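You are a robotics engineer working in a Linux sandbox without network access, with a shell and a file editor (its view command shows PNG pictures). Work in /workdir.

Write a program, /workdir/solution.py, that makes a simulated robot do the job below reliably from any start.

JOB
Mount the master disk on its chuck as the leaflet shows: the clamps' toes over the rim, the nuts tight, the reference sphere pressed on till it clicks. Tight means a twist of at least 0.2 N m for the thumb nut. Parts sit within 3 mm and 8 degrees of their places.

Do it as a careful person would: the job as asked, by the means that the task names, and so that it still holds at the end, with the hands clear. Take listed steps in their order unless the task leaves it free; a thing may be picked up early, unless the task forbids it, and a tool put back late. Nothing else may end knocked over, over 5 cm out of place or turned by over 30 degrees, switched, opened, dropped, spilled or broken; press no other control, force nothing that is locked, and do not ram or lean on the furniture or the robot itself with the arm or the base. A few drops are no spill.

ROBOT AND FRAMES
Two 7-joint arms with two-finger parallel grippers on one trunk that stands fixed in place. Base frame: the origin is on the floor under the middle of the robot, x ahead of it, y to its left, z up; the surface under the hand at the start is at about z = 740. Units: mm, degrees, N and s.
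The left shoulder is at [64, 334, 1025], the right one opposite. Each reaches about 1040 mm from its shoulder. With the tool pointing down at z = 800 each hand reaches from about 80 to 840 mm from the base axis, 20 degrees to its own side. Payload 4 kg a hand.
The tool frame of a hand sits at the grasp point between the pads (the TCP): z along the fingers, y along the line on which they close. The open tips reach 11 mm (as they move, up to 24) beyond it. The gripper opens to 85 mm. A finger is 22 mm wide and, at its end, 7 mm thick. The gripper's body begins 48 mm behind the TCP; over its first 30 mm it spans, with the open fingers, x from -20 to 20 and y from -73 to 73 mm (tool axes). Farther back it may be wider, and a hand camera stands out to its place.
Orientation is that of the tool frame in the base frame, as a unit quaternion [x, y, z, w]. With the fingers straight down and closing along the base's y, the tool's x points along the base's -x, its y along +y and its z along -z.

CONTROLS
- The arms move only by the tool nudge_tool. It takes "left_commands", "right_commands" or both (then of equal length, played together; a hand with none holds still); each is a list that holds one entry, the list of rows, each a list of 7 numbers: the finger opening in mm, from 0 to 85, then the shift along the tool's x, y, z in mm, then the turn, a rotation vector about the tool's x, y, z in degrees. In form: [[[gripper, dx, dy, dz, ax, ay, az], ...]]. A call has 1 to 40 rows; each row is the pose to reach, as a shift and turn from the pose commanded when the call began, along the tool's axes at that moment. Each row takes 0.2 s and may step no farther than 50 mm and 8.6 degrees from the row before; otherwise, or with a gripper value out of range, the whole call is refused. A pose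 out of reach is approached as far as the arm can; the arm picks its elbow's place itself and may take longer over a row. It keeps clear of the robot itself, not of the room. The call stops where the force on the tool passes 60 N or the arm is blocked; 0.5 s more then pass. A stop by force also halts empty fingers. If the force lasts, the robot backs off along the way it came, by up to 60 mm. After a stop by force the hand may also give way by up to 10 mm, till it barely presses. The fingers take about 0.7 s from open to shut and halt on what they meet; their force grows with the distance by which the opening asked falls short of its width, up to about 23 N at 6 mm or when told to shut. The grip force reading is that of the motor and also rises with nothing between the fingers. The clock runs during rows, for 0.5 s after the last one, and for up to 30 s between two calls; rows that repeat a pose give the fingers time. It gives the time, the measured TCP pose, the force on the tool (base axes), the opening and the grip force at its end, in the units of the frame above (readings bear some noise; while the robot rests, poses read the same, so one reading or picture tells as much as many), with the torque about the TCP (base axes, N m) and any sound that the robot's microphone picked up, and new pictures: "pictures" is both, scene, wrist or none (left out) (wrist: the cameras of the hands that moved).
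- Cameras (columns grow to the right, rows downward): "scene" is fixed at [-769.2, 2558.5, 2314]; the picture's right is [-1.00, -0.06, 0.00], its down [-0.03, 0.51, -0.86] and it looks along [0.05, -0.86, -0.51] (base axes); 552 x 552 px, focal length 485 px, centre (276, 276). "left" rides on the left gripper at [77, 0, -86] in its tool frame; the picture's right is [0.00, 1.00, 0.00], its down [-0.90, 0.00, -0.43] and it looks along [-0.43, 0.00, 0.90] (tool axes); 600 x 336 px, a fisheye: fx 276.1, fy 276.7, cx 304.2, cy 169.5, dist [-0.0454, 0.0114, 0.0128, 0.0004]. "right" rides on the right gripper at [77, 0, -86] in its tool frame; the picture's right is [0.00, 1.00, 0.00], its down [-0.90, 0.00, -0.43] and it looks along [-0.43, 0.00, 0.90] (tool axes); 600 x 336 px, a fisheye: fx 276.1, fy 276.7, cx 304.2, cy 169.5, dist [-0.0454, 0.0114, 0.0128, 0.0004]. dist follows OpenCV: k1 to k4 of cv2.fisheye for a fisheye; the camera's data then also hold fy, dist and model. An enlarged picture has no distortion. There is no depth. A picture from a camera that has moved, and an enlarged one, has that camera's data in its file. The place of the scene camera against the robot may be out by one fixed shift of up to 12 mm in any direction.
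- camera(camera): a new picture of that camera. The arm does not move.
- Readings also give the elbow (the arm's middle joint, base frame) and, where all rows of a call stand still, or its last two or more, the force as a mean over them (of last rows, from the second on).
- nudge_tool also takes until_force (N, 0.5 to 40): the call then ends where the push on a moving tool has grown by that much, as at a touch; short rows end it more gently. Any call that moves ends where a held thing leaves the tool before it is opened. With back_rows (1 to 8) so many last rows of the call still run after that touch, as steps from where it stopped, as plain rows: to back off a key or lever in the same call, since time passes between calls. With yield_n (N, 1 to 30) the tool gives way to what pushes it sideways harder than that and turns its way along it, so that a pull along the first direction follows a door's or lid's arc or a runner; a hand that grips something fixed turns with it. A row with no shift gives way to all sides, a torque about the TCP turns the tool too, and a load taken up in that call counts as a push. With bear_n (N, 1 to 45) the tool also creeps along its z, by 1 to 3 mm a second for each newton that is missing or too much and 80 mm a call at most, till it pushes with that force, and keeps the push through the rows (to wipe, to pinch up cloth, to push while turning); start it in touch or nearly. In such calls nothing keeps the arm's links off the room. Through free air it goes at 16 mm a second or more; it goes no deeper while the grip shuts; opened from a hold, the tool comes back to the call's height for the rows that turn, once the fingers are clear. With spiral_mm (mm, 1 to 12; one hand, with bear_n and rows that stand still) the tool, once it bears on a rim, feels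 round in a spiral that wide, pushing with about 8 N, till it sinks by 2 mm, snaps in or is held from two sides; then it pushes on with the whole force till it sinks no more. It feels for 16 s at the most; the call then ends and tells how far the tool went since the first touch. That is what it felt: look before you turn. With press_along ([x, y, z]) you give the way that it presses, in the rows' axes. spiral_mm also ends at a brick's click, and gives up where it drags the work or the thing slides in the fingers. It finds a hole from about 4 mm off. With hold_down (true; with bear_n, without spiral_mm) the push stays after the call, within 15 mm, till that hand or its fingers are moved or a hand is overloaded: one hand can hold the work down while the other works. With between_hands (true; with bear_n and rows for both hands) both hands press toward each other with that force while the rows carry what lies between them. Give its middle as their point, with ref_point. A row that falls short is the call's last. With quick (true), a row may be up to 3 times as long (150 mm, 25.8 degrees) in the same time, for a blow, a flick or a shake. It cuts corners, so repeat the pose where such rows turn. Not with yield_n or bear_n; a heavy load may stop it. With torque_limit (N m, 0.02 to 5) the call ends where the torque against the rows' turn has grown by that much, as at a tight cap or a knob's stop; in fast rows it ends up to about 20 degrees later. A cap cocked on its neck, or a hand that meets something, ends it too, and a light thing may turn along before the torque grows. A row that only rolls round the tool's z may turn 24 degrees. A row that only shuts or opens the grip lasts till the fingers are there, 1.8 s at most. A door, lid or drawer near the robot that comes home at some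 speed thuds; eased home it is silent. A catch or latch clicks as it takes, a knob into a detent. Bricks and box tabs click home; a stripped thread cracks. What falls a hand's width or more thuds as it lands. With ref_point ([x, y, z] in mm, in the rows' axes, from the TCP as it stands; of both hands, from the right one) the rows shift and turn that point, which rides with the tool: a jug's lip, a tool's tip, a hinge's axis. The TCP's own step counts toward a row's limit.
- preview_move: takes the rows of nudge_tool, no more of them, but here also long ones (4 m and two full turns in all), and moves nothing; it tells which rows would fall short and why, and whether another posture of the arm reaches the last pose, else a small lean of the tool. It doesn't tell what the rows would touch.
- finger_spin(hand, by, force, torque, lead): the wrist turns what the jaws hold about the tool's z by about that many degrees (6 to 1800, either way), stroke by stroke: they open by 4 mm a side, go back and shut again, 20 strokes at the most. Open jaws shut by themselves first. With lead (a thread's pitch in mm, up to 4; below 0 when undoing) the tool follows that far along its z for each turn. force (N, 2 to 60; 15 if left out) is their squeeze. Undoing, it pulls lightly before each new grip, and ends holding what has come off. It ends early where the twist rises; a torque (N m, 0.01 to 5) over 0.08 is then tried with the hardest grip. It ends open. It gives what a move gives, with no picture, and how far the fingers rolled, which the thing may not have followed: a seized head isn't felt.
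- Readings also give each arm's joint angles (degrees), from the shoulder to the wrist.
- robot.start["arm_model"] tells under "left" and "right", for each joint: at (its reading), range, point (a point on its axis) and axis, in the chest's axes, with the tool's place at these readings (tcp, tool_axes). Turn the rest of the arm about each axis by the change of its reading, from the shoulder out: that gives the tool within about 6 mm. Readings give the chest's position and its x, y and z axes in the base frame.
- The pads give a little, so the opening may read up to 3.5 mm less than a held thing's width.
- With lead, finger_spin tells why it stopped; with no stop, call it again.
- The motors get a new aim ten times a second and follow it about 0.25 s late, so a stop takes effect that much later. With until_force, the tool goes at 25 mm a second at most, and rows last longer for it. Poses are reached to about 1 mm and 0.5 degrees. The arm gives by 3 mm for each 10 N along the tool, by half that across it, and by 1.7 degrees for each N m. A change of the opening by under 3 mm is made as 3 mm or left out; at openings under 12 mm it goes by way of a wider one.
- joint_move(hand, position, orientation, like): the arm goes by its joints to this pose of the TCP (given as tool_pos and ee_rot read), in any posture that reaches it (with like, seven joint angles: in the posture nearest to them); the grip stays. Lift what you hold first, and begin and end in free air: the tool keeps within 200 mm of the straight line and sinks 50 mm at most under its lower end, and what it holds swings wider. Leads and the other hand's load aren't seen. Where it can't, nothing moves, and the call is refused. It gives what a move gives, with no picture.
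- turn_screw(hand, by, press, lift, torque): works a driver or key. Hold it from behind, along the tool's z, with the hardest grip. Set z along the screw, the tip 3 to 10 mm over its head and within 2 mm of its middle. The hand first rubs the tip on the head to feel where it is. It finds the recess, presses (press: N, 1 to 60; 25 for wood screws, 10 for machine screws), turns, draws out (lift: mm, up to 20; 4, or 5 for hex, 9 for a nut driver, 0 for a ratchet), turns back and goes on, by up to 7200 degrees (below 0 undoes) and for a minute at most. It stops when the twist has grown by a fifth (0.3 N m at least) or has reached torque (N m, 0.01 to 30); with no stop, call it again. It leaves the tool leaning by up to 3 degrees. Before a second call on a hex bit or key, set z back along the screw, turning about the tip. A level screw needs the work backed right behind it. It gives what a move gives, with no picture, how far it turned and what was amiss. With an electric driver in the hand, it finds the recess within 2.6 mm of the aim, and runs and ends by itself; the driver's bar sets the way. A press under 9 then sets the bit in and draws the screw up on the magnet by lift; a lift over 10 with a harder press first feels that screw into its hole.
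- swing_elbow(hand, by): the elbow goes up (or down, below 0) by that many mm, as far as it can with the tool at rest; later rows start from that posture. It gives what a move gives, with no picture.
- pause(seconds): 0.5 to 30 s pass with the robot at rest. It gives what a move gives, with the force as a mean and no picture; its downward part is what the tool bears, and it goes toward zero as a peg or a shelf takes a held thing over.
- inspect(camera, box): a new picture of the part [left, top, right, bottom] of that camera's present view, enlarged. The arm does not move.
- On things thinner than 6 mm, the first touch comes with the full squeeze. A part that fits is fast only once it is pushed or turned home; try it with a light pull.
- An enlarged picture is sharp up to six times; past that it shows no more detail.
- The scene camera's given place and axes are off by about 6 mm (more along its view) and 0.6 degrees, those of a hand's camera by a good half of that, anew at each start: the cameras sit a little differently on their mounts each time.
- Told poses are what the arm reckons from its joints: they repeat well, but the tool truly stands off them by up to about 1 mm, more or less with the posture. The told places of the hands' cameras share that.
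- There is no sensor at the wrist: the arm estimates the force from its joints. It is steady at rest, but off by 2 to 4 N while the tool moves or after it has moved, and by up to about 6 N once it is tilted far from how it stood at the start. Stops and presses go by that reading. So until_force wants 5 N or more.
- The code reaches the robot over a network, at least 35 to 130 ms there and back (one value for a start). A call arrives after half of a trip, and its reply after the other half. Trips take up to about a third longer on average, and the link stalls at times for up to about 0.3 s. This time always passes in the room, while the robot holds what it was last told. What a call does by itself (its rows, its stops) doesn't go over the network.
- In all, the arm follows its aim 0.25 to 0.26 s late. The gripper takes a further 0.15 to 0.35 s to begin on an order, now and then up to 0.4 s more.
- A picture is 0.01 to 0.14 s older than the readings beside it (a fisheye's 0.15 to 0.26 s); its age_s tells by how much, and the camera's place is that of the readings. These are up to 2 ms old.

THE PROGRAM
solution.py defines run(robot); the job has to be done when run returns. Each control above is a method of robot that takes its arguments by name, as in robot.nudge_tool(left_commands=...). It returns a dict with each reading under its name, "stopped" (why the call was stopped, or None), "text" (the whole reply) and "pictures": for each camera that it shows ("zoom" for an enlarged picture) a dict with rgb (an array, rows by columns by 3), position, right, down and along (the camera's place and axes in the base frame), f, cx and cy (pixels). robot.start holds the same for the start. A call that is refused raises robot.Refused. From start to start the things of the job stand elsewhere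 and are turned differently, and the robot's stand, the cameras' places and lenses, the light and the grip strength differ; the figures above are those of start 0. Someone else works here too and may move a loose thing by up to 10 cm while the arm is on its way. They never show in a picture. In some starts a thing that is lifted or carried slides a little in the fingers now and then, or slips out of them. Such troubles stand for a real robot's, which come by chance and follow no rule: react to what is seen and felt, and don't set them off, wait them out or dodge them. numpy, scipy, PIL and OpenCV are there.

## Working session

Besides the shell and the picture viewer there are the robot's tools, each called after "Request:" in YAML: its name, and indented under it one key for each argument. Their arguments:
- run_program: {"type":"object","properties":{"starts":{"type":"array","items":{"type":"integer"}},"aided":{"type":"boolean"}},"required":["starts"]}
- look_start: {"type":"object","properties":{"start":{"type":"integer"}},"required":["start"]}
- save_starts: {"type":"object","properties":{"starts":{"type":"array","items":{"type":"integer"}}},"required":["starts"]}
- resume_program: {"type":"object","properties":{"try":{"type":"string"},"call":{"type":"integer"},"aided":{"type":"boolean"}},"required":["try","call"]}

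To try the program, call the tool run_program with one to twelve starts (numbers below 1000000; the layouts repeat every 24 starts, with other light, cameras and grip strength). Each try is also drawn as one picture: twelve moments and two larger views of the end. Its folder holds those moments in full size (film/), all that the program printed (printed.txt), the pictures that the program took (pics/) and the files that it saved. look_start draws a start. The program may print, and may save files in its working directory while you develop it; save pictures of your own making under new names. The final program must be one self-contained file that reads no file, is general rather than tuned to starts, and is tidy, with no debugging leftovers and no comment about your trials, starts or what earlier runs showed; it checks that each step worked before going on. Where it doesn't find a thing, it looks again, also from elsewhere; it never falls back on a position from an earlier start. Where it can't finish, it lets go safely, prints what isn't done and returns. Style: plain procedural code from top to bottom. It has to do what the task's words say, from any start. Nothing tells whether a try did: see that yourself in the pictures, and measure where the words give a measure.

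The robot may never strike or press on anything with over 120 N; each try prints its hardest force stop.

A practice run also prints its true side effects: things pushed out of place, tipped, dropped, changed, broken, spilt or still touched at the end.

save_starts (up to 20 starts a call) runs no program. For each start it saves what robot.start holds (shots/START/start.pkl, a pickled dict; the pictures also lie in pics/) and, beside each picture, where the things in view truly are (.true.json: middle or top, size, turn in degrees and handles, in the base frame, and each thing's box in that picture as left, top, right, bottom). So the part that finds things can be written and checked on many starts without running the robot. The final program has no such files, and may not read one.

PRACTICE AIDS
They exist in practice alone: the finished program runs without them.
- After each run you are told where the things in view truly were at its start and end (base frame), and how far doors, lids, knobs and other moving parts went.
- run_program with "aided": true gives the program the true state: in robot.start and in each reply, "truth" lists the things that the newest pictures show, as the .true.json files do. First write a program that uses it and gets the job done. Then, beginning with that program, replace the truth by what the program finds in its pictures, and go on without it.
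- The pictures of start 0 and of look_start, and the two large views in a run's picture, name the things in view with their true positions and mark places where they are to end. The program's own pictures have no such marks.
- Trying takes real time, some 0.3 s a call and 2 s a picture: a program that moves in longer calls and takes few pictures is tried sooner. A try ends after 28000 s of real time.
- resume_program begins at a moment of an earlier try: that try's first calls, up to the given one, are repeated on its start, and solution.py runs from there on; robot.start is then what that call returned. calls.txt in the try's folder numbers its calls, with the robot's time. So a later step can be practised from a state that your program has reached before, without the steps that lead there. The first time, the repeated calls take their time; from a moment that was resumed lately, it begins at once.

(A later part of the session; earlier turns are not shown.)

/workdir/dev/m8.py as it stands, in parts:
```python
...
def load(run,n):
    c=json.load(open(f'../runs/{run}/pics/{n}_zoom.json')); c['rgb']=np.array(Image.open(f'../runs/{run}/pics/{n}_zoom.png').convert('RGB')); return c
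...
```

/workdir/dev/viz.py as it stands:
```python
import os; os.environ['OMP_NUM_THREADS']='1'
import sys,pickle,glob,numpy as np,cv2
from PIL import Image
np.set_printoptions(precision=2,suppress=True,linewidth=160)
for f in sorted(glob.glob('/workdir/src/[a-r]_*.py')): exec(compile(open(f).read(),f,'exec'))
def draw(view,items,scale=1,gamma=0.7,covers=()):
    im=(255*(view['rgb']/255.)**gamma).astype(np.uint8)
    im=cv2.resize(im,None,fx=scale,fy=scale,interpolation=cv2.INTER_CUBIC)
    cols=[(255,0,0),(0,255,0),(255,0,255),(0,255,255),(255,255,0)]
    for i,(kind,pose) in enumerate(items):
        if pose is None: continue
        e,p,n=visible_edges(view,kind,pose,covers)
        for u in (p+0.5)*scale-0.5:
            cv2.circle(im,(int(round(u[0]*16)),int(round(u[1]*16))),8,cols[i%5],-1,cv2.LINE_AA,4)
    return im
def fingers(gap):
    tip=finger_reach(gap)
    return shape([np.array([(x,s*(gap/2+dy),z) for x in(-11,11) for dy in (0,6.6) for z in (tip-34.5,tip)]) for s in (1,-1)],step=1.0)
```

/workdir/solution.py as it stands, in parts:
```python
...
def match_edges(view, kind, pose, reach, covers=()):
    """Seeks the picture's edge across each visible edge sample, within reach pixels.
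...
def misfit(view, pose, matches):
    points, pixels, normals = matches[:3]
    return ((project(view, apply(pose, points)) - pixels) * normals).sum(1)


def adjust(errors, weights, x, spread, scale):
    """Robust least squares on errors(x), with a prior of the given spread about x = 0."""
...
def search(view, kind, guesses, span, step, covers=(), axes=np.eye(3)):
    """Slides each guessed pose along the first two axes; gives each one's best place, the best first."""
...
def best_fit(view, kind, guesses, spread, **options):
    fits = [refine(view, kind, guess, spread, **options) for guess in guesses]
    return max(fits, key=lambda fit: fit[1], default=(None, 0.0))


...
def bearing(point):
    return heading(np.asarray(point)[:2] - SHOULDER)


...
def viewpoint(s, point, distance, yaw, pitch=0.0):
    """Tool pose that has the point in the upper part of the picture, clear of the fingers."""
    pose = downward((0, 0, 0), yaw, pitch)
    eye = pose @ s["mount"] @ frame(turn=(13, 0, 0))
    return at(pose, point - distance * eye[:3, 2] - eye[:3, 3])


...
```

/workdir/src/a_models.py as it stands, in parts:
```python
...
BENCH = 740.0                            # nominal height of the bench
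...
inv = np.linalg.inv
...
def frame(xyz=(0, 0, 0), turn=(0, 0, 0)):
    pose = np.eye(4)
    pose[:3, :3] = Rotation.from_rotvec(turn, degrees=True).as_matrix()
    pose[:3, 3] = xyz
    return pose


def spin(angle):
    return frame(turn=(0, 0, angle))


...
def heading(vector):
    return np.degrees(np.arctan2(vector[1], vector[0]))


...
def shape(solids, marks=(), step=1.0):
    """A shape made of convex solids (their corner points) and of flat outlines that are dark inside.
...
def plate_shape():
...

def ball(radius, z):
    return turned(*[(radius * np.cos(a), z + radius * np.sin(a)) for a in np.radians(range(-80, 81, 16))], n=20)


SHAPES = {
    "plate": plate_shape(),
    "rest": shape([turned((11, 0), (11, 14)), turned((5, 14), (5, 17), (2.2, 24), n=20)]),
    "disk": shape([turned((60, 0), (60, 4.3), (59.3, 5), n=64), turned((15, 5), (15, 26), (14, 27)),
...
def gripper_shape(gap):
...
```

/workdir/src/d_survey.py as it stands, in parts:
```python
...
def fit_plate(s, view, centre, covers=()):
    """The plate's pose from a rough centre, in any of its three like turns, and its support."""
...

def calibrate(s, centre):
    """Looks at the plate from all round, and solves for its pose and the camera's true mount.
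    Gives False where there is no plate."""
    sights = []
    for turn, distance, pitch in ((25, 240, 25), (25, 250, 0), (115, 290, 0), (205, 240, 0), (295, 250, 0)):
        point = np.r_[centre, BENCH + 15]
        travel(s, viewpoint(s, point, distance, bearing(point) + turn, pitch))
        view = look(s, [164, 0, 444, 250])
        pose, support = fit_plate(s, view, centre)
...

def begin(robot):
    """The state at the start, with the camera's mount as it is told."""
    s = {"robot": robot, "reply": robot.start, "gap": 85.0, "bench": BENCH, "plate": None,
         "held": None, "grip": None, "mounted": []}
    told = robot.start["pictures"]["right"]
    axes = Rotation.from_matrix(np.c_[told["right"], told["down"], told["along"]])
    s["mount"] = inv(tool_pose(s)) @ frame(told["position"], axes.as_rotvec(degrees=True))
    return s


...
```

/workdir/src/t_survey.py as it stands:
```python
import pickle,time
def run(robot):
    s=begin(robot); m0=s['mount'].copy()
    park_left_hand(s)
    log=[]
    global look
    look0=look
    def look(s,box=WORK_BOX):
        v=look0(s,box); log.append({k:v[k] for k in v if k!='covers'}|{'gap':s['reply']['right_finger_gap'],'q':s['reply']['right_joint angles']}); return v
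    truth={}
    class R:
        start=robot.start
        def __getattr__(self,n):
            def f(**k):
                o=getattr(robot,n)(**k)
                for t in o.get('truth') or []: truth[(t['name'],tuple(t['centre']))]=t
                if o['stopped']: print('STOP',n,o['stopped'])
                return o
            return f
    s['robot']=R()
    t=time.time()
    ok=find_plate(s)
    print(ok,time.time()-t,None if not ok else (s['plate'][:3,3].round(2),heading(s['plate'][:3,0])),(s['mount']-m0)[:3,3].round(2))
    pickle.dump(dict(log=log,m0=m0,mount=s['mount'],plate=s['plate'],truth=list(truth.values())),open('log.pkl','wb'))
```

View /workdir/pics/m0.png

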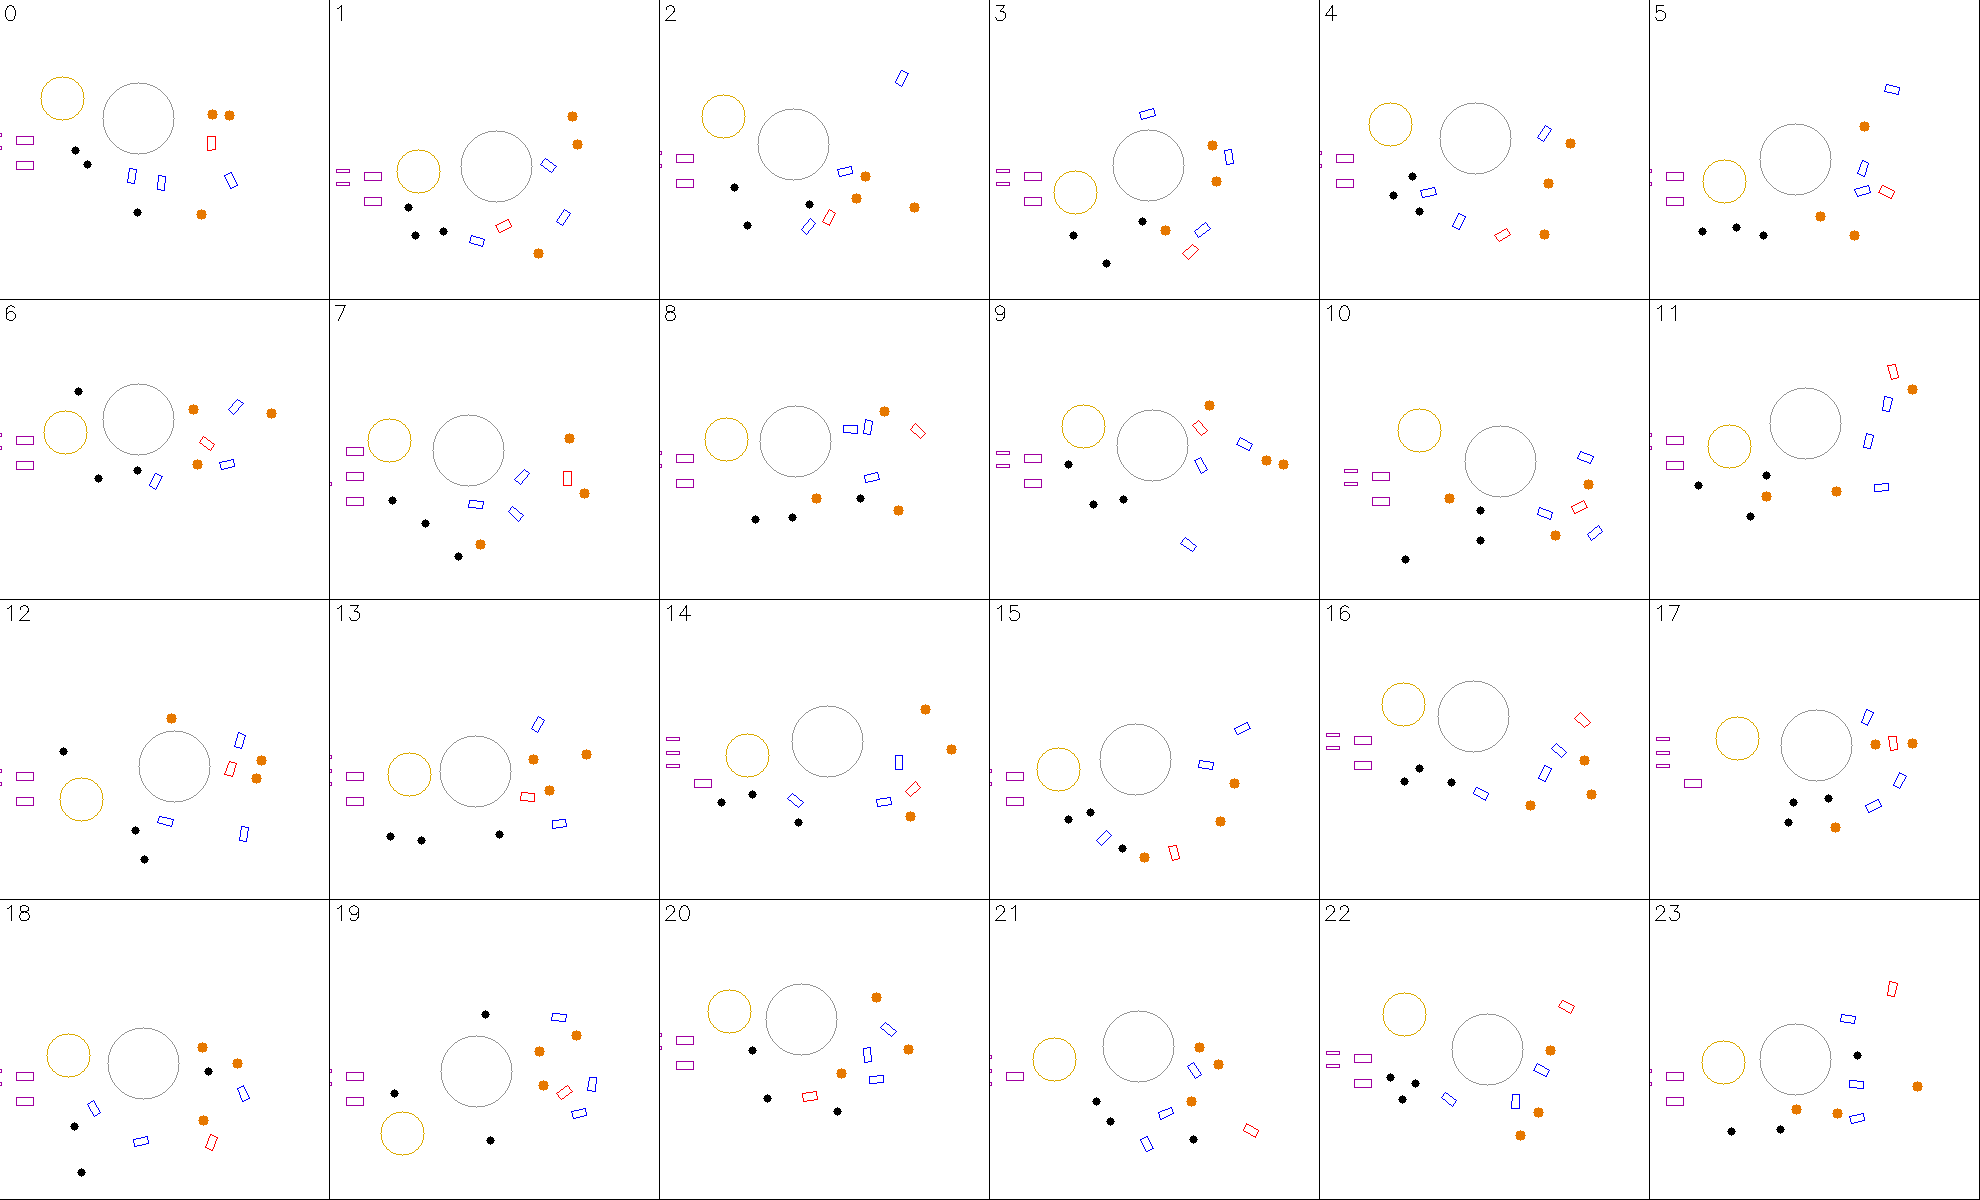

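```bash
cd /workdir; python3 - <<'E'
p='src/a_models.py'; t=open(p).read()
t=t.replace('''def ball(radius, z):''','''def finger_tips_shape():
    """The ends of the open fingers in the tool frame: only their outline as the hand's camera sees it."""
    corner = [(6 + 5 * np.cos(a), 7.2 + 5 * np.sin(a)) for a in np.radians(np.linspace(0, 90, 5))] + [(11, -12)]
    tips = shape([np.array([(flip * x, side * y, z) for x, z in corner for flip in (1, -1) for y in (42.75, 49.35)])
                  for side in (1, -1)], step=0.7)
    x, y, z = tips["edges"][:, :3].T
    return dict(tips, edges=tips["edges"][(z > -11.9) & ((x < 3) | (z > 7.3)) & ((x < 8.5) | (abs(y) > 42.8))])


def ball(radius, z):''')
t=t.replace('''    "plate": plate_shape(),
''','''    "fingers": finger_tips_shape(),
    "plate": plate_shape(),
''')
open(p,'w').write(t)
p='src/d_survey.py'; t=open(p).read()
a=t.index('def calibrate'); b=t.index('def begin')
t=t[:a]+'''def match_fingers(view):
    """The edges of the open fingers in a view, or None where they don't stand out."""
    view, axes = dict(view, covers=[]), view["eye"][:3, :3]
    guesses = [frame(depth * axes[:, 2]) @ view["tool"] for depth in range(-18, 19, 3)]
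    pose, support = best_fit(view, "fingers", search(view, "fingers", guesses, 15, 0.8, axes=axes)[:3],
                             (4, 4, 4, 0.3, 0.3, 0.3))
    return match_edges(view, "fingers", pose, 2) if support > 0.8 else None


def calibrate(s, centre):
    """Looks at the plate from all round, and solves for its pose and the camera's true mount, from
    the plate and the finger tips together. Gives False where there is no plate."""
    sights, fingers = [], []
    for turn, distance, pitch in ((25, 240, 20), (115, 280, 0), (205, 240, 0), (295, 250, 0)):
        point = np.r_[centre, BENCH + 15]
        travel(s, viewpoint(s, point, distance, bearing(point) + turn, pitch))
        view = look(s, [154, 0, 454, 290])
        pose, support = fit_plate(s, view, centre)
        if support > 0.6:
            sights.append((view, pose, match_edges(view, "plate", pose, 2)))
            centre = pose[:2, 3]
        elif not sights:
            return False
        matches = match_fingers(view)
        if matches:
            fingers.append((view, matches))
    if len(sights) < 3 or not fingers:
        return False
    first = frame((*centre, BENCH), (0, 0, heading(sights[0][1][:3, 0])))
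    likes = [spin(120 * round(heading((inv(first) @ pose)[:3, 0]) / 120)) for _, pose, _ in sights]

    def unpack(x):
        mount, *arm_errors = [frame(part[:3], part[3:]) for part in x[4:].reshape(-1, 6)]
        return frame(x[:3]) @ first @ spin(x[3]), mount @ s["mount"], arm_errors

    def errors(x):
        plate, mount, arm_errors = unpack(x)
        return np.concatenate([misfit(dict(view, eye=view["tool"] @ off @ mount), plate @ like, matches)
                               for (view, _, matches), like, off in zip(sights, likes, arm_errors)] +
                              [misfit(dict(view, eye=mount), np.eye(4), matches) for view, matches in fingers])

    spread = np.r_[9, 9, 9, 3, 5, 5, 5, 0.6, 0.6, 0.6, np.tile([0.25] * 3 + [0.08] * 3, len(sights))]
    x, weights = np.zeros(len(spread)), np.concatenate([entry[-1][3] for entry in sights + fingers])
    for scale in (30, 10, 3, 1, 0.6, 0.6):
        x = adjust(errors, weights, x, spread, scale)
    if np.median(abs(errors(x))) > 0.7:
        return False
    s["plate"], s["mount"], _ = unpack(x)
    s["bench"] = s["plate"][2, 3]
    return True


'''+t[b:]
open(p,'w').write(t)
E
cat > dev/c8.py <<'E'
exec(open('/workdir/dev/viz.py').read())
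import time
L=pickle.load(open('runs/010_start1/log.pkl','rb'))
V=iter([L['log'][i] for i in (6,8,9,10)])
def travel(s,g): pass
def look(s,box):
    v=next(V); return dict(v,eye=v['tool']@s['mount'],covers=[(gripper_shape(85),v['tool'])])
s=dict(mount=L['m0'],bench=740.)
t=time.time()
print(calibrate(s,(600,-440)),s['plate'][:3,3],s['mount'][:3,3],time.time()-t)
E
python3 dev/c8.py; cat src/[a-d]_*.py src/t_survey.py > solution.py
```

```text
True [ 597.93 -443.92  740.34] [ 76.66  -1.33 -80.76] 14.986008644104004
```

Request:
run_program:
  starts: [0,2,3,4,5,6,7,8,9,10,11,12]
  aided: true

```text
start 0: the program ran to its end; ended at 51 s after 32 calls; force stops 0; side effects: none; picture: runs/011_start0/film.png
truly, at the start (base frame, mm): chuck plate middle [731.0, -366.0, 765.0], turned 96.0 degrees; disk rest middle [471.0, -362.0, 752.0], turned 180.0 degrees; disk rest middle [642.0, -191.0, 752.0], turned -172.0 degrees; disk rest middle [602.0, -222.0, 752.0], turned -175.0 degrees; master disk middle [787.0, -154.0, 762.0], turned -88.0 degrees; toe clamp middle [552.0, -428.0, 753.0], turned 175.0 degrees; toe clamp middle [572.0, -347.0, 753.0], turned 171.0 degrees; toe clamp middle [558.0, -622.0, 753.0], turned 25.0 degrees; thumb nut middle [739.0, -618.0, 747.0], turned -13.0 degrees; thumb nut middle [463.0, -540.0, 747.0], turned 152.0 degrees; thumb nut middle [742.0, -569.0, 747.0], turned 70.0 degrees; reference sphere middle [662.0, -568.0, 750.0], turned -178.0 degrees; slotted holder middle [600.0, -50.0, 757.0], turned -90.0 degrees; gold flat middle [648.0, 35.0, 768.0], turned -90.0 degrees; slotted holder middle [670.0, -50.0, 757.0], turned -90.0 degrees; blue lens middle [686.0, 35.0, 768.0], turned -90.0 degrees
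truly, at the end (base frame, mm): chuck plate middle [731.0, -366.0, 765.0], turned 96.0 degrees; disk rest middle [471.0, -362.0, 752.0], turned 180.0 degrees; disk rest middle [642.0, -191.0, 752.0], turned -172.0 degrees; disk rest middle [602.0, -222.0, 752.0], turned -175.0 degrees; master disk middle [787.0, -154.0, 762.0], turned -88.0 degrees; toe clamp middle [552.0, -428.0, 753.0], turned 175.0 degrees; toe clamp middle [572.0, -347.0, 753.0], turned 171.0 degrees; toe clamp middle [558.0, -622.0, 753.0], turned 25.0 degrees; thumb nut middle [739.0, -618.0, 747.0], turned -13.0 degrees; thumb nut middle [463.0, -540.0, 747.0], turned 152.0 degrees; thumb nut middle [742.0, -569.0, 747.0], turned 70.0 degrees; reference sphere middle [662.0, -568.0, 750.0], turned -178.0 degrees; leaflet middle [969.0, -400.0, 873.0], turned -90.0 degrees; disk pad middle [717.0, -192.0, 744.0], turned 89.0 degrees; slotted holder middle [740.0, -50.0, 757.0], turned -90.0 degrees; slotted holder middle [810.0, -50.0, 757.0], turned -90.0 degrees
True 104.19109320640564 (array([ 731.42, -366.37,  739.96]), np.float64(65.99796153140984)) [-1.8   1.91  4.82]

start 2: the program ran to its end; ended at 51 s after 32 calls; force stops 0; side effects: none; picture: runs/011_start2/film.png
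truly, at the start (base frame, mm): chuck plate middle [659.0, -351.0, 765.0], turned -90.0 degrees; disk rest middle [539.0, -187.0, 752.0], turned 163.0 degrees; disk rest middle [493.0, -394.0, 752.0], turned -116.0 degrees; disk rest middle [435.0, -223.0, 752.0], turned -111.0 degrees; master disk middle [736.0, -156.0, 763.0], turned 169.0 degrees; toe clamp middle [583.0, -494.0, 753.0], turned -77.0 degrees; toe clamp middle [431.0, -393.0, 753.0], turned 140.0 degrees; toe clamp middle [843.0, -651.0, 753.0], turned -29.0 degrees; thumb nut middle [571.0, -552.0, 747.0], turned 154.0 degrees; thumb nut middle [508.0, -525.0, 747.0], turned 7.0 degrees; thumb nut middle [485.0, -686.0, 747.0], turned -168.0 degrees; reference sphere middle [456.0, -450.0, 750.0], turned 151.0 degrees; slotted holder middle [550.0, -50.0, 757.0], turned -90.0 degrees; gold flat middle [598.0, 35.0, 768.0], turned -90.0 degrees; slotted holder middle [620.0, -50.0, 757.0], turned -90.0 degrees; blue lens middle [636.0, 35.0, 768.0], turned -90.0 degrees
truly, at the end (base frame, mm): chuck plate middle [659.0, -351.0, 765.0], turned -90.0 degrees; disk rest middle [539.0, -187.0, 752.0], turned 163.0 degrees; disk rest middle [493.0, -394.0, 752.0], turned -116.0 degrees; disk rest middle [435.0, -223.0, 752.0], turned -111.0 degrees; master disk middle [736.0, -156.0, 763.0], turned 169.0 degrees; toe clamp middle [583.0, -494.0, 753.0], turned -77.0 degrees; toe clamp middle [431.0, -393.0, 753.0], turned 140.0 degrees; toe clamp middle [843.0, -651.0, 753.0], turned -29.0 degrees; thumb nut middle [571.0, -552.0, 747.0], turned 154.0 degrees; thumb nut middle [508.0, -525.0, 747.0], turned 7.0 degrees; thumb nut middle [485.0, -686.0, 747.0], turned -168.0 degrees; reference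 sphere middle [456.0, -450.0, 750.0], turned 151.0 degrees; disk pad middle [665.0, -190.0, 744.0], turned 90.0 degrees; leaflet middle [919.0, -400.0, 873.0], turned -90.0 degrees; slotted holder middle [690.0, -50.0, 757.0], turned -90.0 degrees; slotted holder middle [620.0, -50.0, 757.0], turned -90.0 degrees
True 104.84114146232605 (array([ 659.13, -352.29,  739.57]), np.float64(-0.09083848845502678)) [-0.62 -2.16 -1.84]

start 3: the program ran to its end; ended at 51 s after 32 calls; force stops 0; side effects: none; picture: runs/011_start3/film.png
truly, at the start (base frame, mm): chuck plate middle [601.0, -420.0, 765.0], turned -83.0 degrees; disk rest middle [406.0, -212.0, 752.0], turned 179.0 degrees; disk rest middle [328.0, -304.0, 752.0], turned 79.0 degrees; disk rest middle [445.0, -403.0, 752.0], turned -102.0 degrees; master disk middle [526.0, -218.0, 765.0], turned -89.0 degrees; toe clamp middle [421.0, -570.0, 753.0], turned -53.0 degrees; toe clamp middle [743.0, -418.0, 753.0], turned 104.0 degrees; toe clamp middle [625.0, -645.0, 753.0], turned 8.0 degrees; thumb nut middle [420.0, -467.0, 747.0], turned -52.0 degrees; thumb nut middle [657.0, -598.0, 747.0], turned -36.0 degrees; thumb nut middle [557.0, -609.0, 747.0], turned -138.0 degrees; reference sphere middle [361.0, -537.0, 750.0], turned -47.0 degrees; slotted holder middle [500.0, -100.0, 757.0], turned -90.0 degrees; gold flat middle [548.0, -15.0, 768.0], turned -90.0 degrees; blue lens middle [586.0, -15.0, 768.0], turned -90.0 degrees; slotted holder middle [570.0, -100.0, 757.0], turned -90.0 degrees
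truly, at the end (base frame, mm): chuck plate middle [601.0, -420.0, 765.0], turned -83.0 degrees; disk rest middle [406.0, -212.0, 752.0], turned 179.0 degrees; disk rest middle [328.0, -304.0, 752.0], turned 79.0 degrees; disk rest middle [445.0, -403.0, 752.0], turned -102.0 degrees; master disk middle [526.0, -218.0, 765.0], turned -89.0 degrees; toe clamp middle [421.0, -570.0, 753.0], turned -53.0 degrees; toe clamp middle [743.0, -418.0, 753.0], turned 104.0 degrees; toe clamp middle [625.0, -645.0, 753.0], turned 8.0 degrees; thumb nut middle [420.0, -467.0, 747.0], turned -52.0 degrees; thumb nut middle [657.0, -598.0, 747.0], turned -36.0 degrees; thumb nut middle [557.0, -609.0, 747.0], turned -138.0 degrees; reference sphere middle [361.0, -537.0, 750.0], turned -47.0 degrees; disk pad middle [543.0, -239.0, 744.0], turned 95.0 degrees; leaflet middle [869.0, -450.0, 873.0], turned -90.0 degrees; breadboard middle [605.0, 185.0, 752.0], turned -90.0 degrees; slotted holder middle [570.0, -100.0, 757.0], turned -90.0 degrees
True 101.31914067268372 (array([ 601.89, -419.8 ,  740.41]), np.float64(6.487277560901087)) [  6.02  -0.13 -10.02]

start 4: the program ran to its end; ended at 50 s after 32 calls; force stops 0; side effects: none; picture: runs/011_start4/film.png
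truly, at the start (base frame, mm): chuck plate middle [674.0, -412.0, 765.0], turned -82.0 degrees; disk rest middle [518.0, -185.0, 752.0], turned 46.0 degrees; disk rest middle [472.0, -257.0, 752.0], turned -103.0 degrees; disk rest middle [570.0, -238.0, 752.0], turned 94.0 degrees; master disk middle [715.0, -175.0, 765.0], turned 176.0 degrees; toe clamp middle [445.0, -366.0, 753.0], turned 157.0 degrees; toe clamp middle [526.0, -281.0, 753.0], turned -76.0 degrees; toe clamp middle [689.0, -603.0, 753.0], turned 144.0 degrees; thumb nut middle [549.0, -614.0, 747.0], turned -124.0 degrees; thumb nut middle [661.0, -676.0, 747.0], turned -75.0 degrees; thumb nut middle [409.0, -603.0, 747.0], turned -43.0 degrees; reference sphere middle [407.0, -488.0, 750.0], turned 121.0 degrees; slotted holder middle [550.0, -50.0, 757.0], turned -90.0 degrees; gold flat middle [598.0, 35.0, 768.0], turned -90.0 degrees; blue lens middle [636.0, 35.0, 768.0], turned -90.0 degrees; slotted holder middle [620.0, -50.0, 757.0], turned -90.0 degrees
truly, at the end (base frame, mm): chuck plate middle [674.0, -412.0, 765.0], turned -82.0 degrees; disk rest middle [518.0, -185.0, 752.0], turned 46.0 degrees; disk rest middle [472.0, -257.0, 752.0], turned -103.0 degrees; disk rest middle [570.0, -238.0, 752.0], turned 94.0 degrees; master disk middle [715.0, -175.0, 765.0], turned 176.0 degrees; toe clamp middle [445.0, -366.0, 753.0], turned 157.0 degrees; toe clamp middle [526.0, -281.0, 753.0], turned -76.0 degrees; toe clamp middle [689.0, -603.0, 753.0], turned 144.0 degrees; thumb nut middle [549.0, -614.0, 747.0], turned -124.0 degrees; thumb nut middle [661.0, -676.0, 747.0], turned -75.0 degrees; thumb nut middle [409.0, -603.0, 747.0], turned -43.0 degrees; reference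 sphere middle [407.0, -488.0, 750.0], turned 121.0 degrees; leaflet middle [919.0, -400.0, 873.0], turned -90.0 degrees; disk pad middle [668.0, -175.0, 744.0], turned 97.0 degrees; breadboard middle [655.0, 235.0, 752.0], turned -90.0 degrees; slotted holder middle [690.0, -50.0, 757.0], turned -90.0 degrees
True 102.03922605514526 (array([ 674.14, -411.95,  739.95]), np.float64(7.6229666177270055)) [ 0.42 -0.86  3.47]

start 5: the program ran to its end; ended at 52 s after 32 calls; force stops 0; side effects: none; picture: runs/011_start5/film.png
truly, at the start (base frame, mm): chuck plate middle [617.0, -385.0, 765.0], turned -82.0 degrees; disk rest middle [429.0, -220.0, 752.0], turned -73.0 degrees; disk rest middle [407.0, -296.0, 752.0], turned -47.0 degrees; disk rest middle [416.0, -125.0, 752.0], turned 132.0 degrees; master disk middle [556.0, -187.0, 765.0], turned 88.0 degrees; toe clamp middle [592.0, -572.0, 753.0], turned 161.0 degrees; toe clamp middle [811.0, -653.0, 753.0], turned -101.0 degrees; toe clamp middle [530.0, -571.0, 753.0], turned -73.0 degrees; thumb nut middle [406.0, -549.0, 747.0], turned -66.0 degrees; thumb nut middle [709.0, -575.0, 747.0], turned 1.0 degrees; thumb nut middle [459.0, -453.0, 747.0], turned -124.0 degrees; reference sphere middle [527.0, -638.0, 750.0], turned -117.0 degrees; slotted holder middle [500.0, -50.0, 757.0], turned -90.0 degrees; gold flat middle [548.0, 35.0, 768.0], turned -90.0 degrees; slotted holder middle [570.0, -50.0, 757.0], turned -90.0 degrees; blue lens middle [586.0, 35.0, 768.0], turned -90.0 degrees
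truly, at the end (base frame, mm): chuck plate middle [617.0, -385.0, 765.0], turned -82.0 degrees; disk rest middle [429.0, -220.0, 752.0], turned -73.0 degrees; disk rest middle [407.0, -296.0, 752.0], turned -47.0 degrees; disk rest middle [416.0, -125.0, 752.0], turned 132.0 degrees; master disk middle [556.0, -187.0, 765.0], turned 88.0 degrees; toe clamp middle [592.0, -572.0, 753.0], turned 161.0 degrees; toe clamp middle [811.0, -653.0, 753.0], turned -101.0 degrees; toe clamp middle [530.0, -571.0, 753.0], turned -73.0 degrees; thumb nut middle [406.0, -549.0, 747.0], turned -66.0 degrees; thumb nut middle [709.0, -575.0, 747.0], turned 1.0 degrees; thumb nut middle [459.0, -453.0, 747.0], turned -124.0 degrees; reference sphere middle [527.0, -638.0, 750.0], turned -117.0 degrees; leaflet middle [861.0, -275.0, 873.0], turned -91.0 degrees; breadboard middle [605.0, 235.0, 752.0], turned -90.0 degrees; slotted holder middle [640.0, -50.0, 757.0], turned -90.0 degrees; slotted holder middle [570.0, -50.0, 757.0], turned -90.0 degrees
True 96.98172378540039 (array([ 616.87, -384.62,  739.68]), np.float64(8.380744784819145)) [ 0.96 -0.57 -1.7 ]

start 6: the program ran to its end; ended at 51 s after 32 calls; force stops 0; side effects: none; picture: runs/011_start6/film.png
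truly, at the start (base frame, mm): chuck plate middle [727.0, -364.0, 765.0], turned -93.0 degrees; disk rest middle [586.0, -361.0, 752.0], turned 70.0 degrees; disk rest middle [805.0, -198.0, 752.0], turned -137.0 degrees; disk rest middle [563.0, -253.0, 752.0], turned -99.0 degrees; master disk middle [693.0, -161.0, 765.0], turned -78.0 degrees; toe clamp middle [763.0, -635.0, 753.0], turned -41.0 degrees; toe clamp middle [556.0, -413.0, 753.0], turned -28.0 degrees; toe clamp middle [603.0, -611.0, 753.0], turned 102.0 degrees; thumb nut middle [745.0, -735.0, 747.0], turned 19.0 degrees; thumb nut middle [604.0, -528.0, 747.0], turned 68.0 degrees; thumb nut middle [757.0, -517.0, 747.0], turned 168.0 degrees; reference sphere middle [661.0, -555.0, 750.0], turned -125.0 degrees; slotted holder middle [600.0, -50.0, 757.0], turned -90.0 degrees; gold flat middle [648.0, 35.0, 768.0], turned -90.0 degrees; slotted holder middle [670.0, -50.0, 757.0], turned -90.0 degrees; blue lens middle [686.0, 35.0, 768.0], turned -90.0 degrees
truly, at the end (base frame, mm): chuck plate middle [727.0, -364.0, 765.0], turned -93.0 degrees; disk rest middle [586.0, -361.0, 752.0], turned 70.0 degrees; disk rest middle [805.0, -198.0, 752.0], turned -137.0 degrees; disk rest middle [563.0, -253.0, 752.0], turned -99.0 degrees; master disk middle [693.0, -161.0, 765.0], turned -78.0 degrees; toe clamp middle [763.0, -635.0, 753.0], turned -41.0 degrees; toe clamp middle [556.0, -413.0, 753.0], turned -28.0 degrees; toe clamp middle [603.0, -611.0, 753.0], turned 102.0 degrees; thumb nut middle [745.0, -735.0, 747.0], turned 19.0 degrees; thumb nut middle [604.0, -528.0, 747.0], turned 68.0 degrees; thumb nut middle [757.0, -517.0, 747.0], turned 168.0 degrees; reference sphere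 middle [661.0, -555.0, 750.0], turned -125.0 degrees; leaflet middle [952.0, -430.0, 873.0], turned -90.0 degrees; disk pad middle [705.0, -193.0, 744.0], turned 94.0 degrees; slotted holder middle [740.0, -50.0, 757.0], turned -90.0 degrees; slotted holder middle [670.0, -50.0, 757.0], turned -90.0 degrees
True 103.50667548179626 (array([ 727.03, -364.52,  739.91]), np.float64(116.54653662478019)) [-1.48 -3.15  1.  ]

start 7: the program ran to its end; ended at 51 s after 32 calls; force stops 0; side effects: none; picture: runs/011_start7/film.png
truly, at the start (base frame, mm): chuck plate middle [643.0, -365.0, 765.0], turned -97.0 degrees; disk rest middle [347.0, -337.0, 752.0], turned 53.0 degrees; disk rest middle [438.0, -244.0, 752.0], turned -51.0 degrees; disk rest middle [504.0, -154.0, 752.0], turned 3.0 degrees; master disk middle [669.0, -146.0, 763.0], turned -90.0 degrees; toe clamp middle [492.0, -386.0, 753.0], turned 85.0 degrees; toe clamp middle [569.0, -514.0, 753.0], turned 138.0 degrees; toe clamp middle [466.0, -496.0, 753.0], turned 48.0 degrees; thumb nut middle [675.0, -645.0, 747.0], turned 80.0 degrees; thumb nut middle [522.0, -687.0, 747.0], turned -143.0 degrees; thumb nut middle [382.0, -399.0, 747.0], turned -49.0 degrees; reference sphere middle [564.0, -640.0, 750.0], turned -178.0 degrees; slotted holder middle [500.0, -50.0, 757.0], turned -90.0 degrees; slotted holder middle [570.0, -50.0, 757.0], turned -90.0 degrees; gold flat middle [548.0, 35.0, 768.0], turned -90.0 degrees; slotted holder middle [640.0, -50.0, 757.0], turned -90.0 degrees
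truly, at the end (base frame, mm): chuck plate middle [643.0, -365.0, 765.0], turned -97.0 degrees; disk rest middle [347.0, -337.0, 752.0], turned 53.0 degrees; disk rest middle [438.0, -244.0, 752.0], turned -51.0 degrees; disk rest middle [504.0, -154.0, 752.0], turned 3.0 degrees; master disk middle [669.0, -146.0, 763.0], turned -90.0 degrees; toe clamp middle [492.0, -386.0, 753.0], turned 85.0 degrees; toe clamp middle [569.0, -514.0, 753.0], turned 138.0 degrees; toe clamp middle [466.0, -496.0, 753.0], turned 48.0 degrees; thumb nut middle [675.0, -645.0, 747.0], turned 80.0 degrees; thumb nut middle [522.0, -687.0, 747.0], turned -143.0 degrees; thumb nut middle [382.0, -399.0, 747.0], turned -49.0 degrees; reference sphere middle [564.0, -640.0, 750.0], turned -178.0 degrees; leaflet middle [869.0, -400.0, 873.0], turned -90.0 degrees; disk pad middle [615.0, -190.0, 744.0], turned 90.0 degrees; breadboard middle [605.0, 235.0, 752.0], turned -90.0 degrees; slotted holder middle [640.0, -50.0, 757.0], turned -90.0 degrees
True 111.49898958206177 (array([ 642.46, -365.02,  739.7 ]), np.float64(112.58340014068034)) [-1.94  1.18  1.02]

start 8: the program ran to its end; ended at 48 s after 32 calls; force stops 0; side effects: none; picture: runs/011_start8/film.png
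truly, at the start (base frame, mm): chuck plate middle [666.0, -357.0, 765.0], turned -88.0 degrees; disk rest middle [456.0, -348.0, 752.0], turned -75.0 degrees; disk rest middle [451.0, -246.0, 752.0], turned 100.0 degrees; disk rest middle [509.0, -536.0, 752.0], turned -60.0 degrees; master disk middle [672.0, -166.0, 765.0], turned -5.0 degrees; toe clamp middle [706.0, -558.0, 753.0], turned -10.0 degrees; toe clamp middle [567.0, -568.0, 753.0], turned -77.0 degrees; toe clamp middle [701.0, -509.0, 753.0], turned 88.0 degrees; thumb nut middle [509.0, -414.0, 747.0], turned 122.0 degrees; thumb nut middle [476.0, -642.0, 747.0], turned -58.0 degrees; thumb nut middle [749.0, -604.0, 747.0], turned 11.0 degrees; reference sphere middle [695.0, -696.0, 750.0], turned -132.0 degrees; slotted holder middle [550.0, -50.0, 757.0], turned -90.0 degrees; gold flat middle [598.0, 35.0, 768.0], turned -90.0 degrees; slotted holder middle [620.0, -50.0, 757.0], turned -90.0 degrees; blue lens middle [636.0, 35.0, 768.0], turned -90.0 degrees
truly, at the end (base frame, mm): chuck plate middle [666.0, -357.0, 765.0], turned -88.0 degrees; disk rest middle [456.0, -348.0, 752.0], turned -75.0 degrees; disk rest middle [451.0, -246.0, 752.0], turned 100.0 degrees; disk rest middle [509.0, -536.0, 752.0], turned -60.0 degrees; master disk middle [672.0, -166.0, 765.0], turned -5.0 degrees; toe clamp middle [706.0, -558.0, 753.0], turned -10.0 degrees; toe clamp middle [567.0, -568.0, 753.0], turned -77.0 degrees; toe clamp middle [701.0, -509.0, 753.0], turned 88.0 degrees; thumb nut middle [509.0, -414.0, 747.0], turned 122.0 degrees; thumb nut middle [476.0, -642.0, 747.0], turned -58.0 degrees; thumb nut middle [749.0, -604.0, 747.0], turned 11.0 degrees; reference sphere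 middle [695.0, -696.0, 750.0], turned -132.0 degrees; leaflet middle [898.0, -372.0, 873.0], turned -91.0 degrees; disk pad middle [642.0, -184.0, 744.0], turned 86.0 degrees; slotted holder middle [690.0, -50.0, 757.0], turned -90.0 degrees; slotted holder middle [620.0, -50.0, 757.0], turned -90.0 degrees
True 92.03087162971497 (array([ 666.48, -356.7 ,  739.93]), np.float64(2.0870996954659597)) [ 2.56  0.19 -5.87]

start 9: the program ran to its end; ended at 52 s after 32 calls; force stops 0; side effects: none; picture: runs/011_start9/film.png
truly, at the start (base frame, mm): chuck plate middle [655.0, -430.0, 765.0], turned -90.0 degrees; disk rest middle [492.0, -267.0, 752.0], turned -1.0 degrees; disk rest middle [505.0, -350.0, 752.0], turned -61.0 degrees; disk rest middle [602.0, -197.0, 752.0], turned 24.0 degrees; master disk middle [710.0, -240.0, 765.0], turned 96.0 degrees; toe clamp middle [380.0, -532.0, 753.0], turned -126.0 degrees; toe clamp middle [601.0, -567.0, 753.0], turned -150.0 degrees; toe clamp middle [659.0, -687.0, 753.0], turned -118.0 degrees; thumb nut middle [604.0, -796.0, 747.0], turned 86.0 degrees; thumb nut middle [614.0, -749.0, 747.0], turned 121.0 degrees; thumb nut middle [767.0, -591.0, 747.0], turned 17.0 degrees; reference sphere middle [705.0, -563.0, 750.0], turned 41.0 degrees; gold flat middle [598.0, -15.0, 768.0], turned -90.0 degrees; blue lens middle [636.0, -15.0, 768.0], turned -90.0 degrees; slotted holder middle [550.0, -100.0, 757.0], turned -90.0 degrees; slotted holder middle [620.0, -100.0, 757.0], turned -90.0 degrees
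truly, at the end (base frame, mm): chuck plate middle [655.0, -430.0, 765.0], turned -90.0 degrees; disk rest middle [492.0, -267.0, 752.0], turned -1.0 degrees; disk rest middle [505.0, -350.0, 752.0], turned -61.0 degrees; disk rest middle [602.0, -197.0, 752.0], turned 24.0 degrees; master disk middle [710.0, -240.0, 765.0], turned 96.0 degrees; toe clamp middle [380.0, -532.0, 753.0], turned -126.0 degrees; toe clamp middle [601.0, -567.0, 753.0], turned -150.0 degrees; toe clamp middle [659.0, -687.0, 753.0], turned -118.0 degrees; thumb nut middle [604.0, -796.0, 747.0], turned 86.0 degrees; thumb nut middle [614.0, -749.0, 747.0], turned 121.0 degrees; thumb nut middle [767.0, -591.0, 747.0], turned 17.0 degrees; reference sphere middle [705.0, -563.0, 750.0], turned 41.0 degrees; leaflet middle [921.0, -446.0, 873.0], turned -91.0 degrees; slotted holder middle [690.0, -100.0, 757.0], turned -90.0 degrees; slotted holder middle [620.0, -100.0, 757.0], turned -90.0 degrees; slotted holder middle [760.0, -100.0, 757.0], turned -90.0 degrees
True 104.04435896873474 (array([ 655.22, -430.42,  739.74]), np.float64(0.045368931846923484)) [ 3.43 -1.69 -4.12]

start 10: the program ran to its end; ended at 51 s after 32 calls; force stops 0; side effects: none; picture: runs/011_start10/film.png
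truly, at the start (base frame, mm): chuck plate middle [611.0, -482.0, 765.0], turned -93.0 degrees; disk rest middle [391.0, -426.0, 752.0], turned -62.0 degrees; disk rest middle [474.0, -425.0, 752.0], turned -31.0 degrees; disk rest middle [338.0, -218.0, 752.0], turned -90.0 degrees; master disk middle [698.0, -257.0, 764.0], turned 84.0 degrees; toe clamp middle [622.0, -718.0, 753.0], turned 69.0 degrees; toe clamp middle [467.0, -605.0, 753.0], turned -113.0 degrees; toe clamp middle [413.0, -744.0, 753.0], turned 128.0 degrees; thumb nut middle [509.0, -341.0, 747.0], turned 168.0 degrees; thumb nut middle [547.0, -726.0, 747.0], turned -163.0 degrees; thumb nut middle [405.0, -635.0, 747.0], turned 87.0 degrees; reference sphere middle [486.0, -700.0, 750.0], turned 116.0 degrees; gold flat middle [548.0, -65.0, 768.0], turned -90.0 degrees; slotted holder middle [500.0, -150.0, 757.0], turned -90.0 degrees; blue lens middle [586.0, -65.0, 768.0], turned -90.0 degrees; slotted holder middle [570.0, -150.0, 757.0], turned -90.0 degrees
truly, at the end (base frame, mm): chuck plate middle [611.0, -482.0, 765.0], turned -93.0 degrees; disk rest middle [391.0, -426.0, 752.0], turned -62.0 degrees; disk rest middle [474.0, -425.0, 752.0], turned -31.0 degrees; disk rest middle [338.0, -218.0, 752.0], turned -90.0 degrees; master disk middle [698.0, -257.0, 764.0], turned 84.0 degrees; toe clamp middle [622.0, -718.0, 753.0], turned 69.0 degrees; toe clamp middle [467.0, -605.0, 753.0], turned -113.0 degrees; toe clamp middle [413.0, -744.0, 753.0], turned 128.0 degrees; thumb nut middle [509.0, -341.0, 747.0], turned 168.0 degrees; thumb nut middle [547.0, -726.0, 747.0], turned -163.0 degrees; thumb nut middle [405.0, -635.0, 747.0], turned 87.0 degrees; reference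 sphere middle [486.0, -700.0, 750.0], turned 116.0 degrees; leaflet middle [839.0, -607.0, 873.0], turned -90.0 degrees; disk pad middle [646.0, -283.0, 744.0], turned 105.0 degrees; slotted holder middle [640.0, -150.0, 757.0], turned -90.0 degrees; breadboard middle [605.0, 135.0, 752.0], turned -90.0 degrees
True 97.03606057167053 (array([ 611.61, -481.56,  740.01]), np.float64(117.42538338217766)) [-0.95  0.17 -0.41]

start 11: the program ran to its end; ended at 51 s after 32 calls; force stops 0; side effects: none; picture: runs/011_start11/film.png
truly, at the start (base frame, mm): chuck plate middle [716.0, -411.0, 765.0], turned -90.0 degrees; disk rest middle [545.0, -116.0, 752.0], turned 163.0 degrees; disk rest middle [458.0, -259.0, 752.0], turned 167.0 degrees; disk rest middle [573.0, -303.0, 752.0], turned 169.0 degrees; master disk middle [652.0, -202.0, 765.0], turned -174.0 degrees; toe clamp middle [770.0, -639.0, 753.0], turned 170.0 degrees; toe clamp middle [668.0, -586.0, 753.0], turned 168.0 degrees; toe clamp middle [540.0, -623.0, 753.0], turned 94.0 degrees; thumb nut middle [515.0, -304.0, 747.0], turned 171.0 degrees; thumb nut middle [528.0, -498.0, 747.0], turned 110.0 degrees; thumb nut middle [811.0, -710.0, 747.0], turned 4.0 degrees; reference sphere middle [861.0, -656.0, 750.0], turned -167.0 degrees; slotted holder middle [600.0, -50.0, 757.0], turned -90.0 degrees; gold flat middle [648.0, 35.0, 768.0], turned -90.0 degrees; slotted holder middle [670.0, -50.0, 757.0], turned -90.0 degrees; blue lens middle [686.0, 35.0, 768.0], turned -90.0 degrees
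truly, at the end (base frame, mm): chuck plate middle [716.0, -411.0, 765.0], turned -90.0 degrees; disk rest middle [545.0, -116.0, 752.0], turned 163.0 degrees; disk rest middle [458.0, -259.0, 752.0], turned 167.0 degrees; disk rest middle [573.0, -303.0, 752.0], turned 169.0 degrees; master disk middle [652.0, -202.0, 765.0], turned -174.0 degrees; toe clamp middle [770.0, -639.0, 753.0], turned 170.0 degrees; toe clamp middle [668.0, -586.0, 753.0], turned 168.0 degrees; toe clamp middle [540.0, -623.0, 753.0], turned 94.0 degrees; thumb nut middle [515.0, -304.0, 747.0], turned 171.0 degrees; thumb nut middle [528.0, -498.0, 747.0], turned 110.0 degrees; thumb nut middle [811.0, -710.0, 747.0], turned 4.0 degrees; reference sphere middle [861.0, -656.0, 750.0], turned -167.0 degrees; leaflet middle [960.0, -372.0, 873.0], turned -91.0 degrees; disk pad middle [619.0, -218.0, 744.0], turned 106.0 degrees; slotted holder middle [740.0, -50.0, 757.0], turned -90.0 degrees; slotted holder middle [670.0, -50.0, 757.0], turned -90.0 degrees
True 97.2184145450592 (array([ 716.39, -412.22,  739.09]), np.float64(-0.24053980136877479)) [0.08 3.16 4.04]

start 12: the program ran to its end; ended at 50 s after 32 calls; force stops 0; side effects: none; picture: runs/011_start12/film.png
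truly, at the start (base frame, mm): chuck plate middle [597.0, -465.0, 765.0], turned -1.0 degrees; disk rest middle [340.0, -382.0, 752.0], turned -85.0 degrees; disk rest middle [419.0, -355.0, 752.0], turned 70.0 degrees; disk rest middle [640.0, -157.0, 752.0], turned -150.0 degrees; master disk middle [505.0, -206.0, 765.0], turned 106.0 degrees; toe clamp middle [410.0, -658.0, 753.0], turned -7.0 degrees; toe clamp middle [669.0, -646.0, 753.0], turned 163.0 degrees; toe clamp middle [445.0, -440.0, 753.0], turned -106.0 degrees; thumb nut middle [565.0, -693.0, 747.0], turned -169.0 degrees; thumb nut middle [615.0, -706.0, 747.0], turned 49.0 degrees; thumb nut middle [731.0, -455.0, 747.0], turned 20.0 degrees; reference sphere middle [591.0, -621.0, 750.0], turned -19.0 degrees; slotted holder middle [500.0, -50.0, 757.0], turned -90.0 degrees; gold flat middle [548.0, 35.0, 768.0], turned -90.0 degrees; blue lens middle [586.0, 35.0, 768.0], turned -90.0 degrees; slotted holder middle [570.0, -50.0, 757.0], turned -90.0 degrees
truly, at the end (base frame, mm): chuck plate middle [597.0, -465.0, 765.0], turned -1.0 degrees; disk rest middle [340.0, -382.0, 752.0], turned -85.0 degrees; disk rest middle [419.0, -355.0, 752.0], turned 70.0 degrees; disk rest middle [640.0, -157.0, 752.0], turned -150.0 degrees; master disk middle [505.0, -206.0, 765.0], turned 106.0 degrees; toe clamp middle [410.0, -658.0, 753.0], turned -7.0 degrees; toe clamp middle [669.0, -646.0, 753.0], turned 163.0 degrees; toe clamp middle [445.0, -440.0, 753.0], turned -106.0 degrees; thumb nut middle [565.0, -693.0, 747.0], turned -169.0 degrees; thumb nut middle [615.0, -706.0, 747.0], turned 49.0 degrees; thumb nut middle [731.0, -455.0, 747.0], turned 20.0 degrees; reference sphere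 middle [591.0, -621.0, 750.0], turned -19.0 degrees; leaflet middle [869.0, -400.0, 873.0], turned -90.0 degrees; breadboard middle [605.0, 235.0, 752.0], turned -90.0 degrees; gold flat middle [548.0, 35.0, 768.0], turned -90.0 degrees; blue lens middle [586.0, 35.0, 768.0], turned -90.0 degrees
True 95.46762442588806 (array([ 597.47, -464.57,  740.02]), np.float64(88.57406138539977)) [-4.63  1.84  3.34]
```

```bash
cd /workdir; cat > dev/s1.py <<'E'
exec(open('/workdir/dev/viz.py').read())
rows=[]
for st in (2,3):
    L=pickle.load(open(f'runs/011_start{st}/log.pkl','rb'))
    ims=[v['rgb'] for v in L['log'][:6]]
    rows+= [np.hstack(ims[:3]),np.hstack(ims[3:])]
Image.fromarray(np.vstack(rows)).save('pics/m0.png')
E
python3 dev/s1.py
```

```text
(no output)
```

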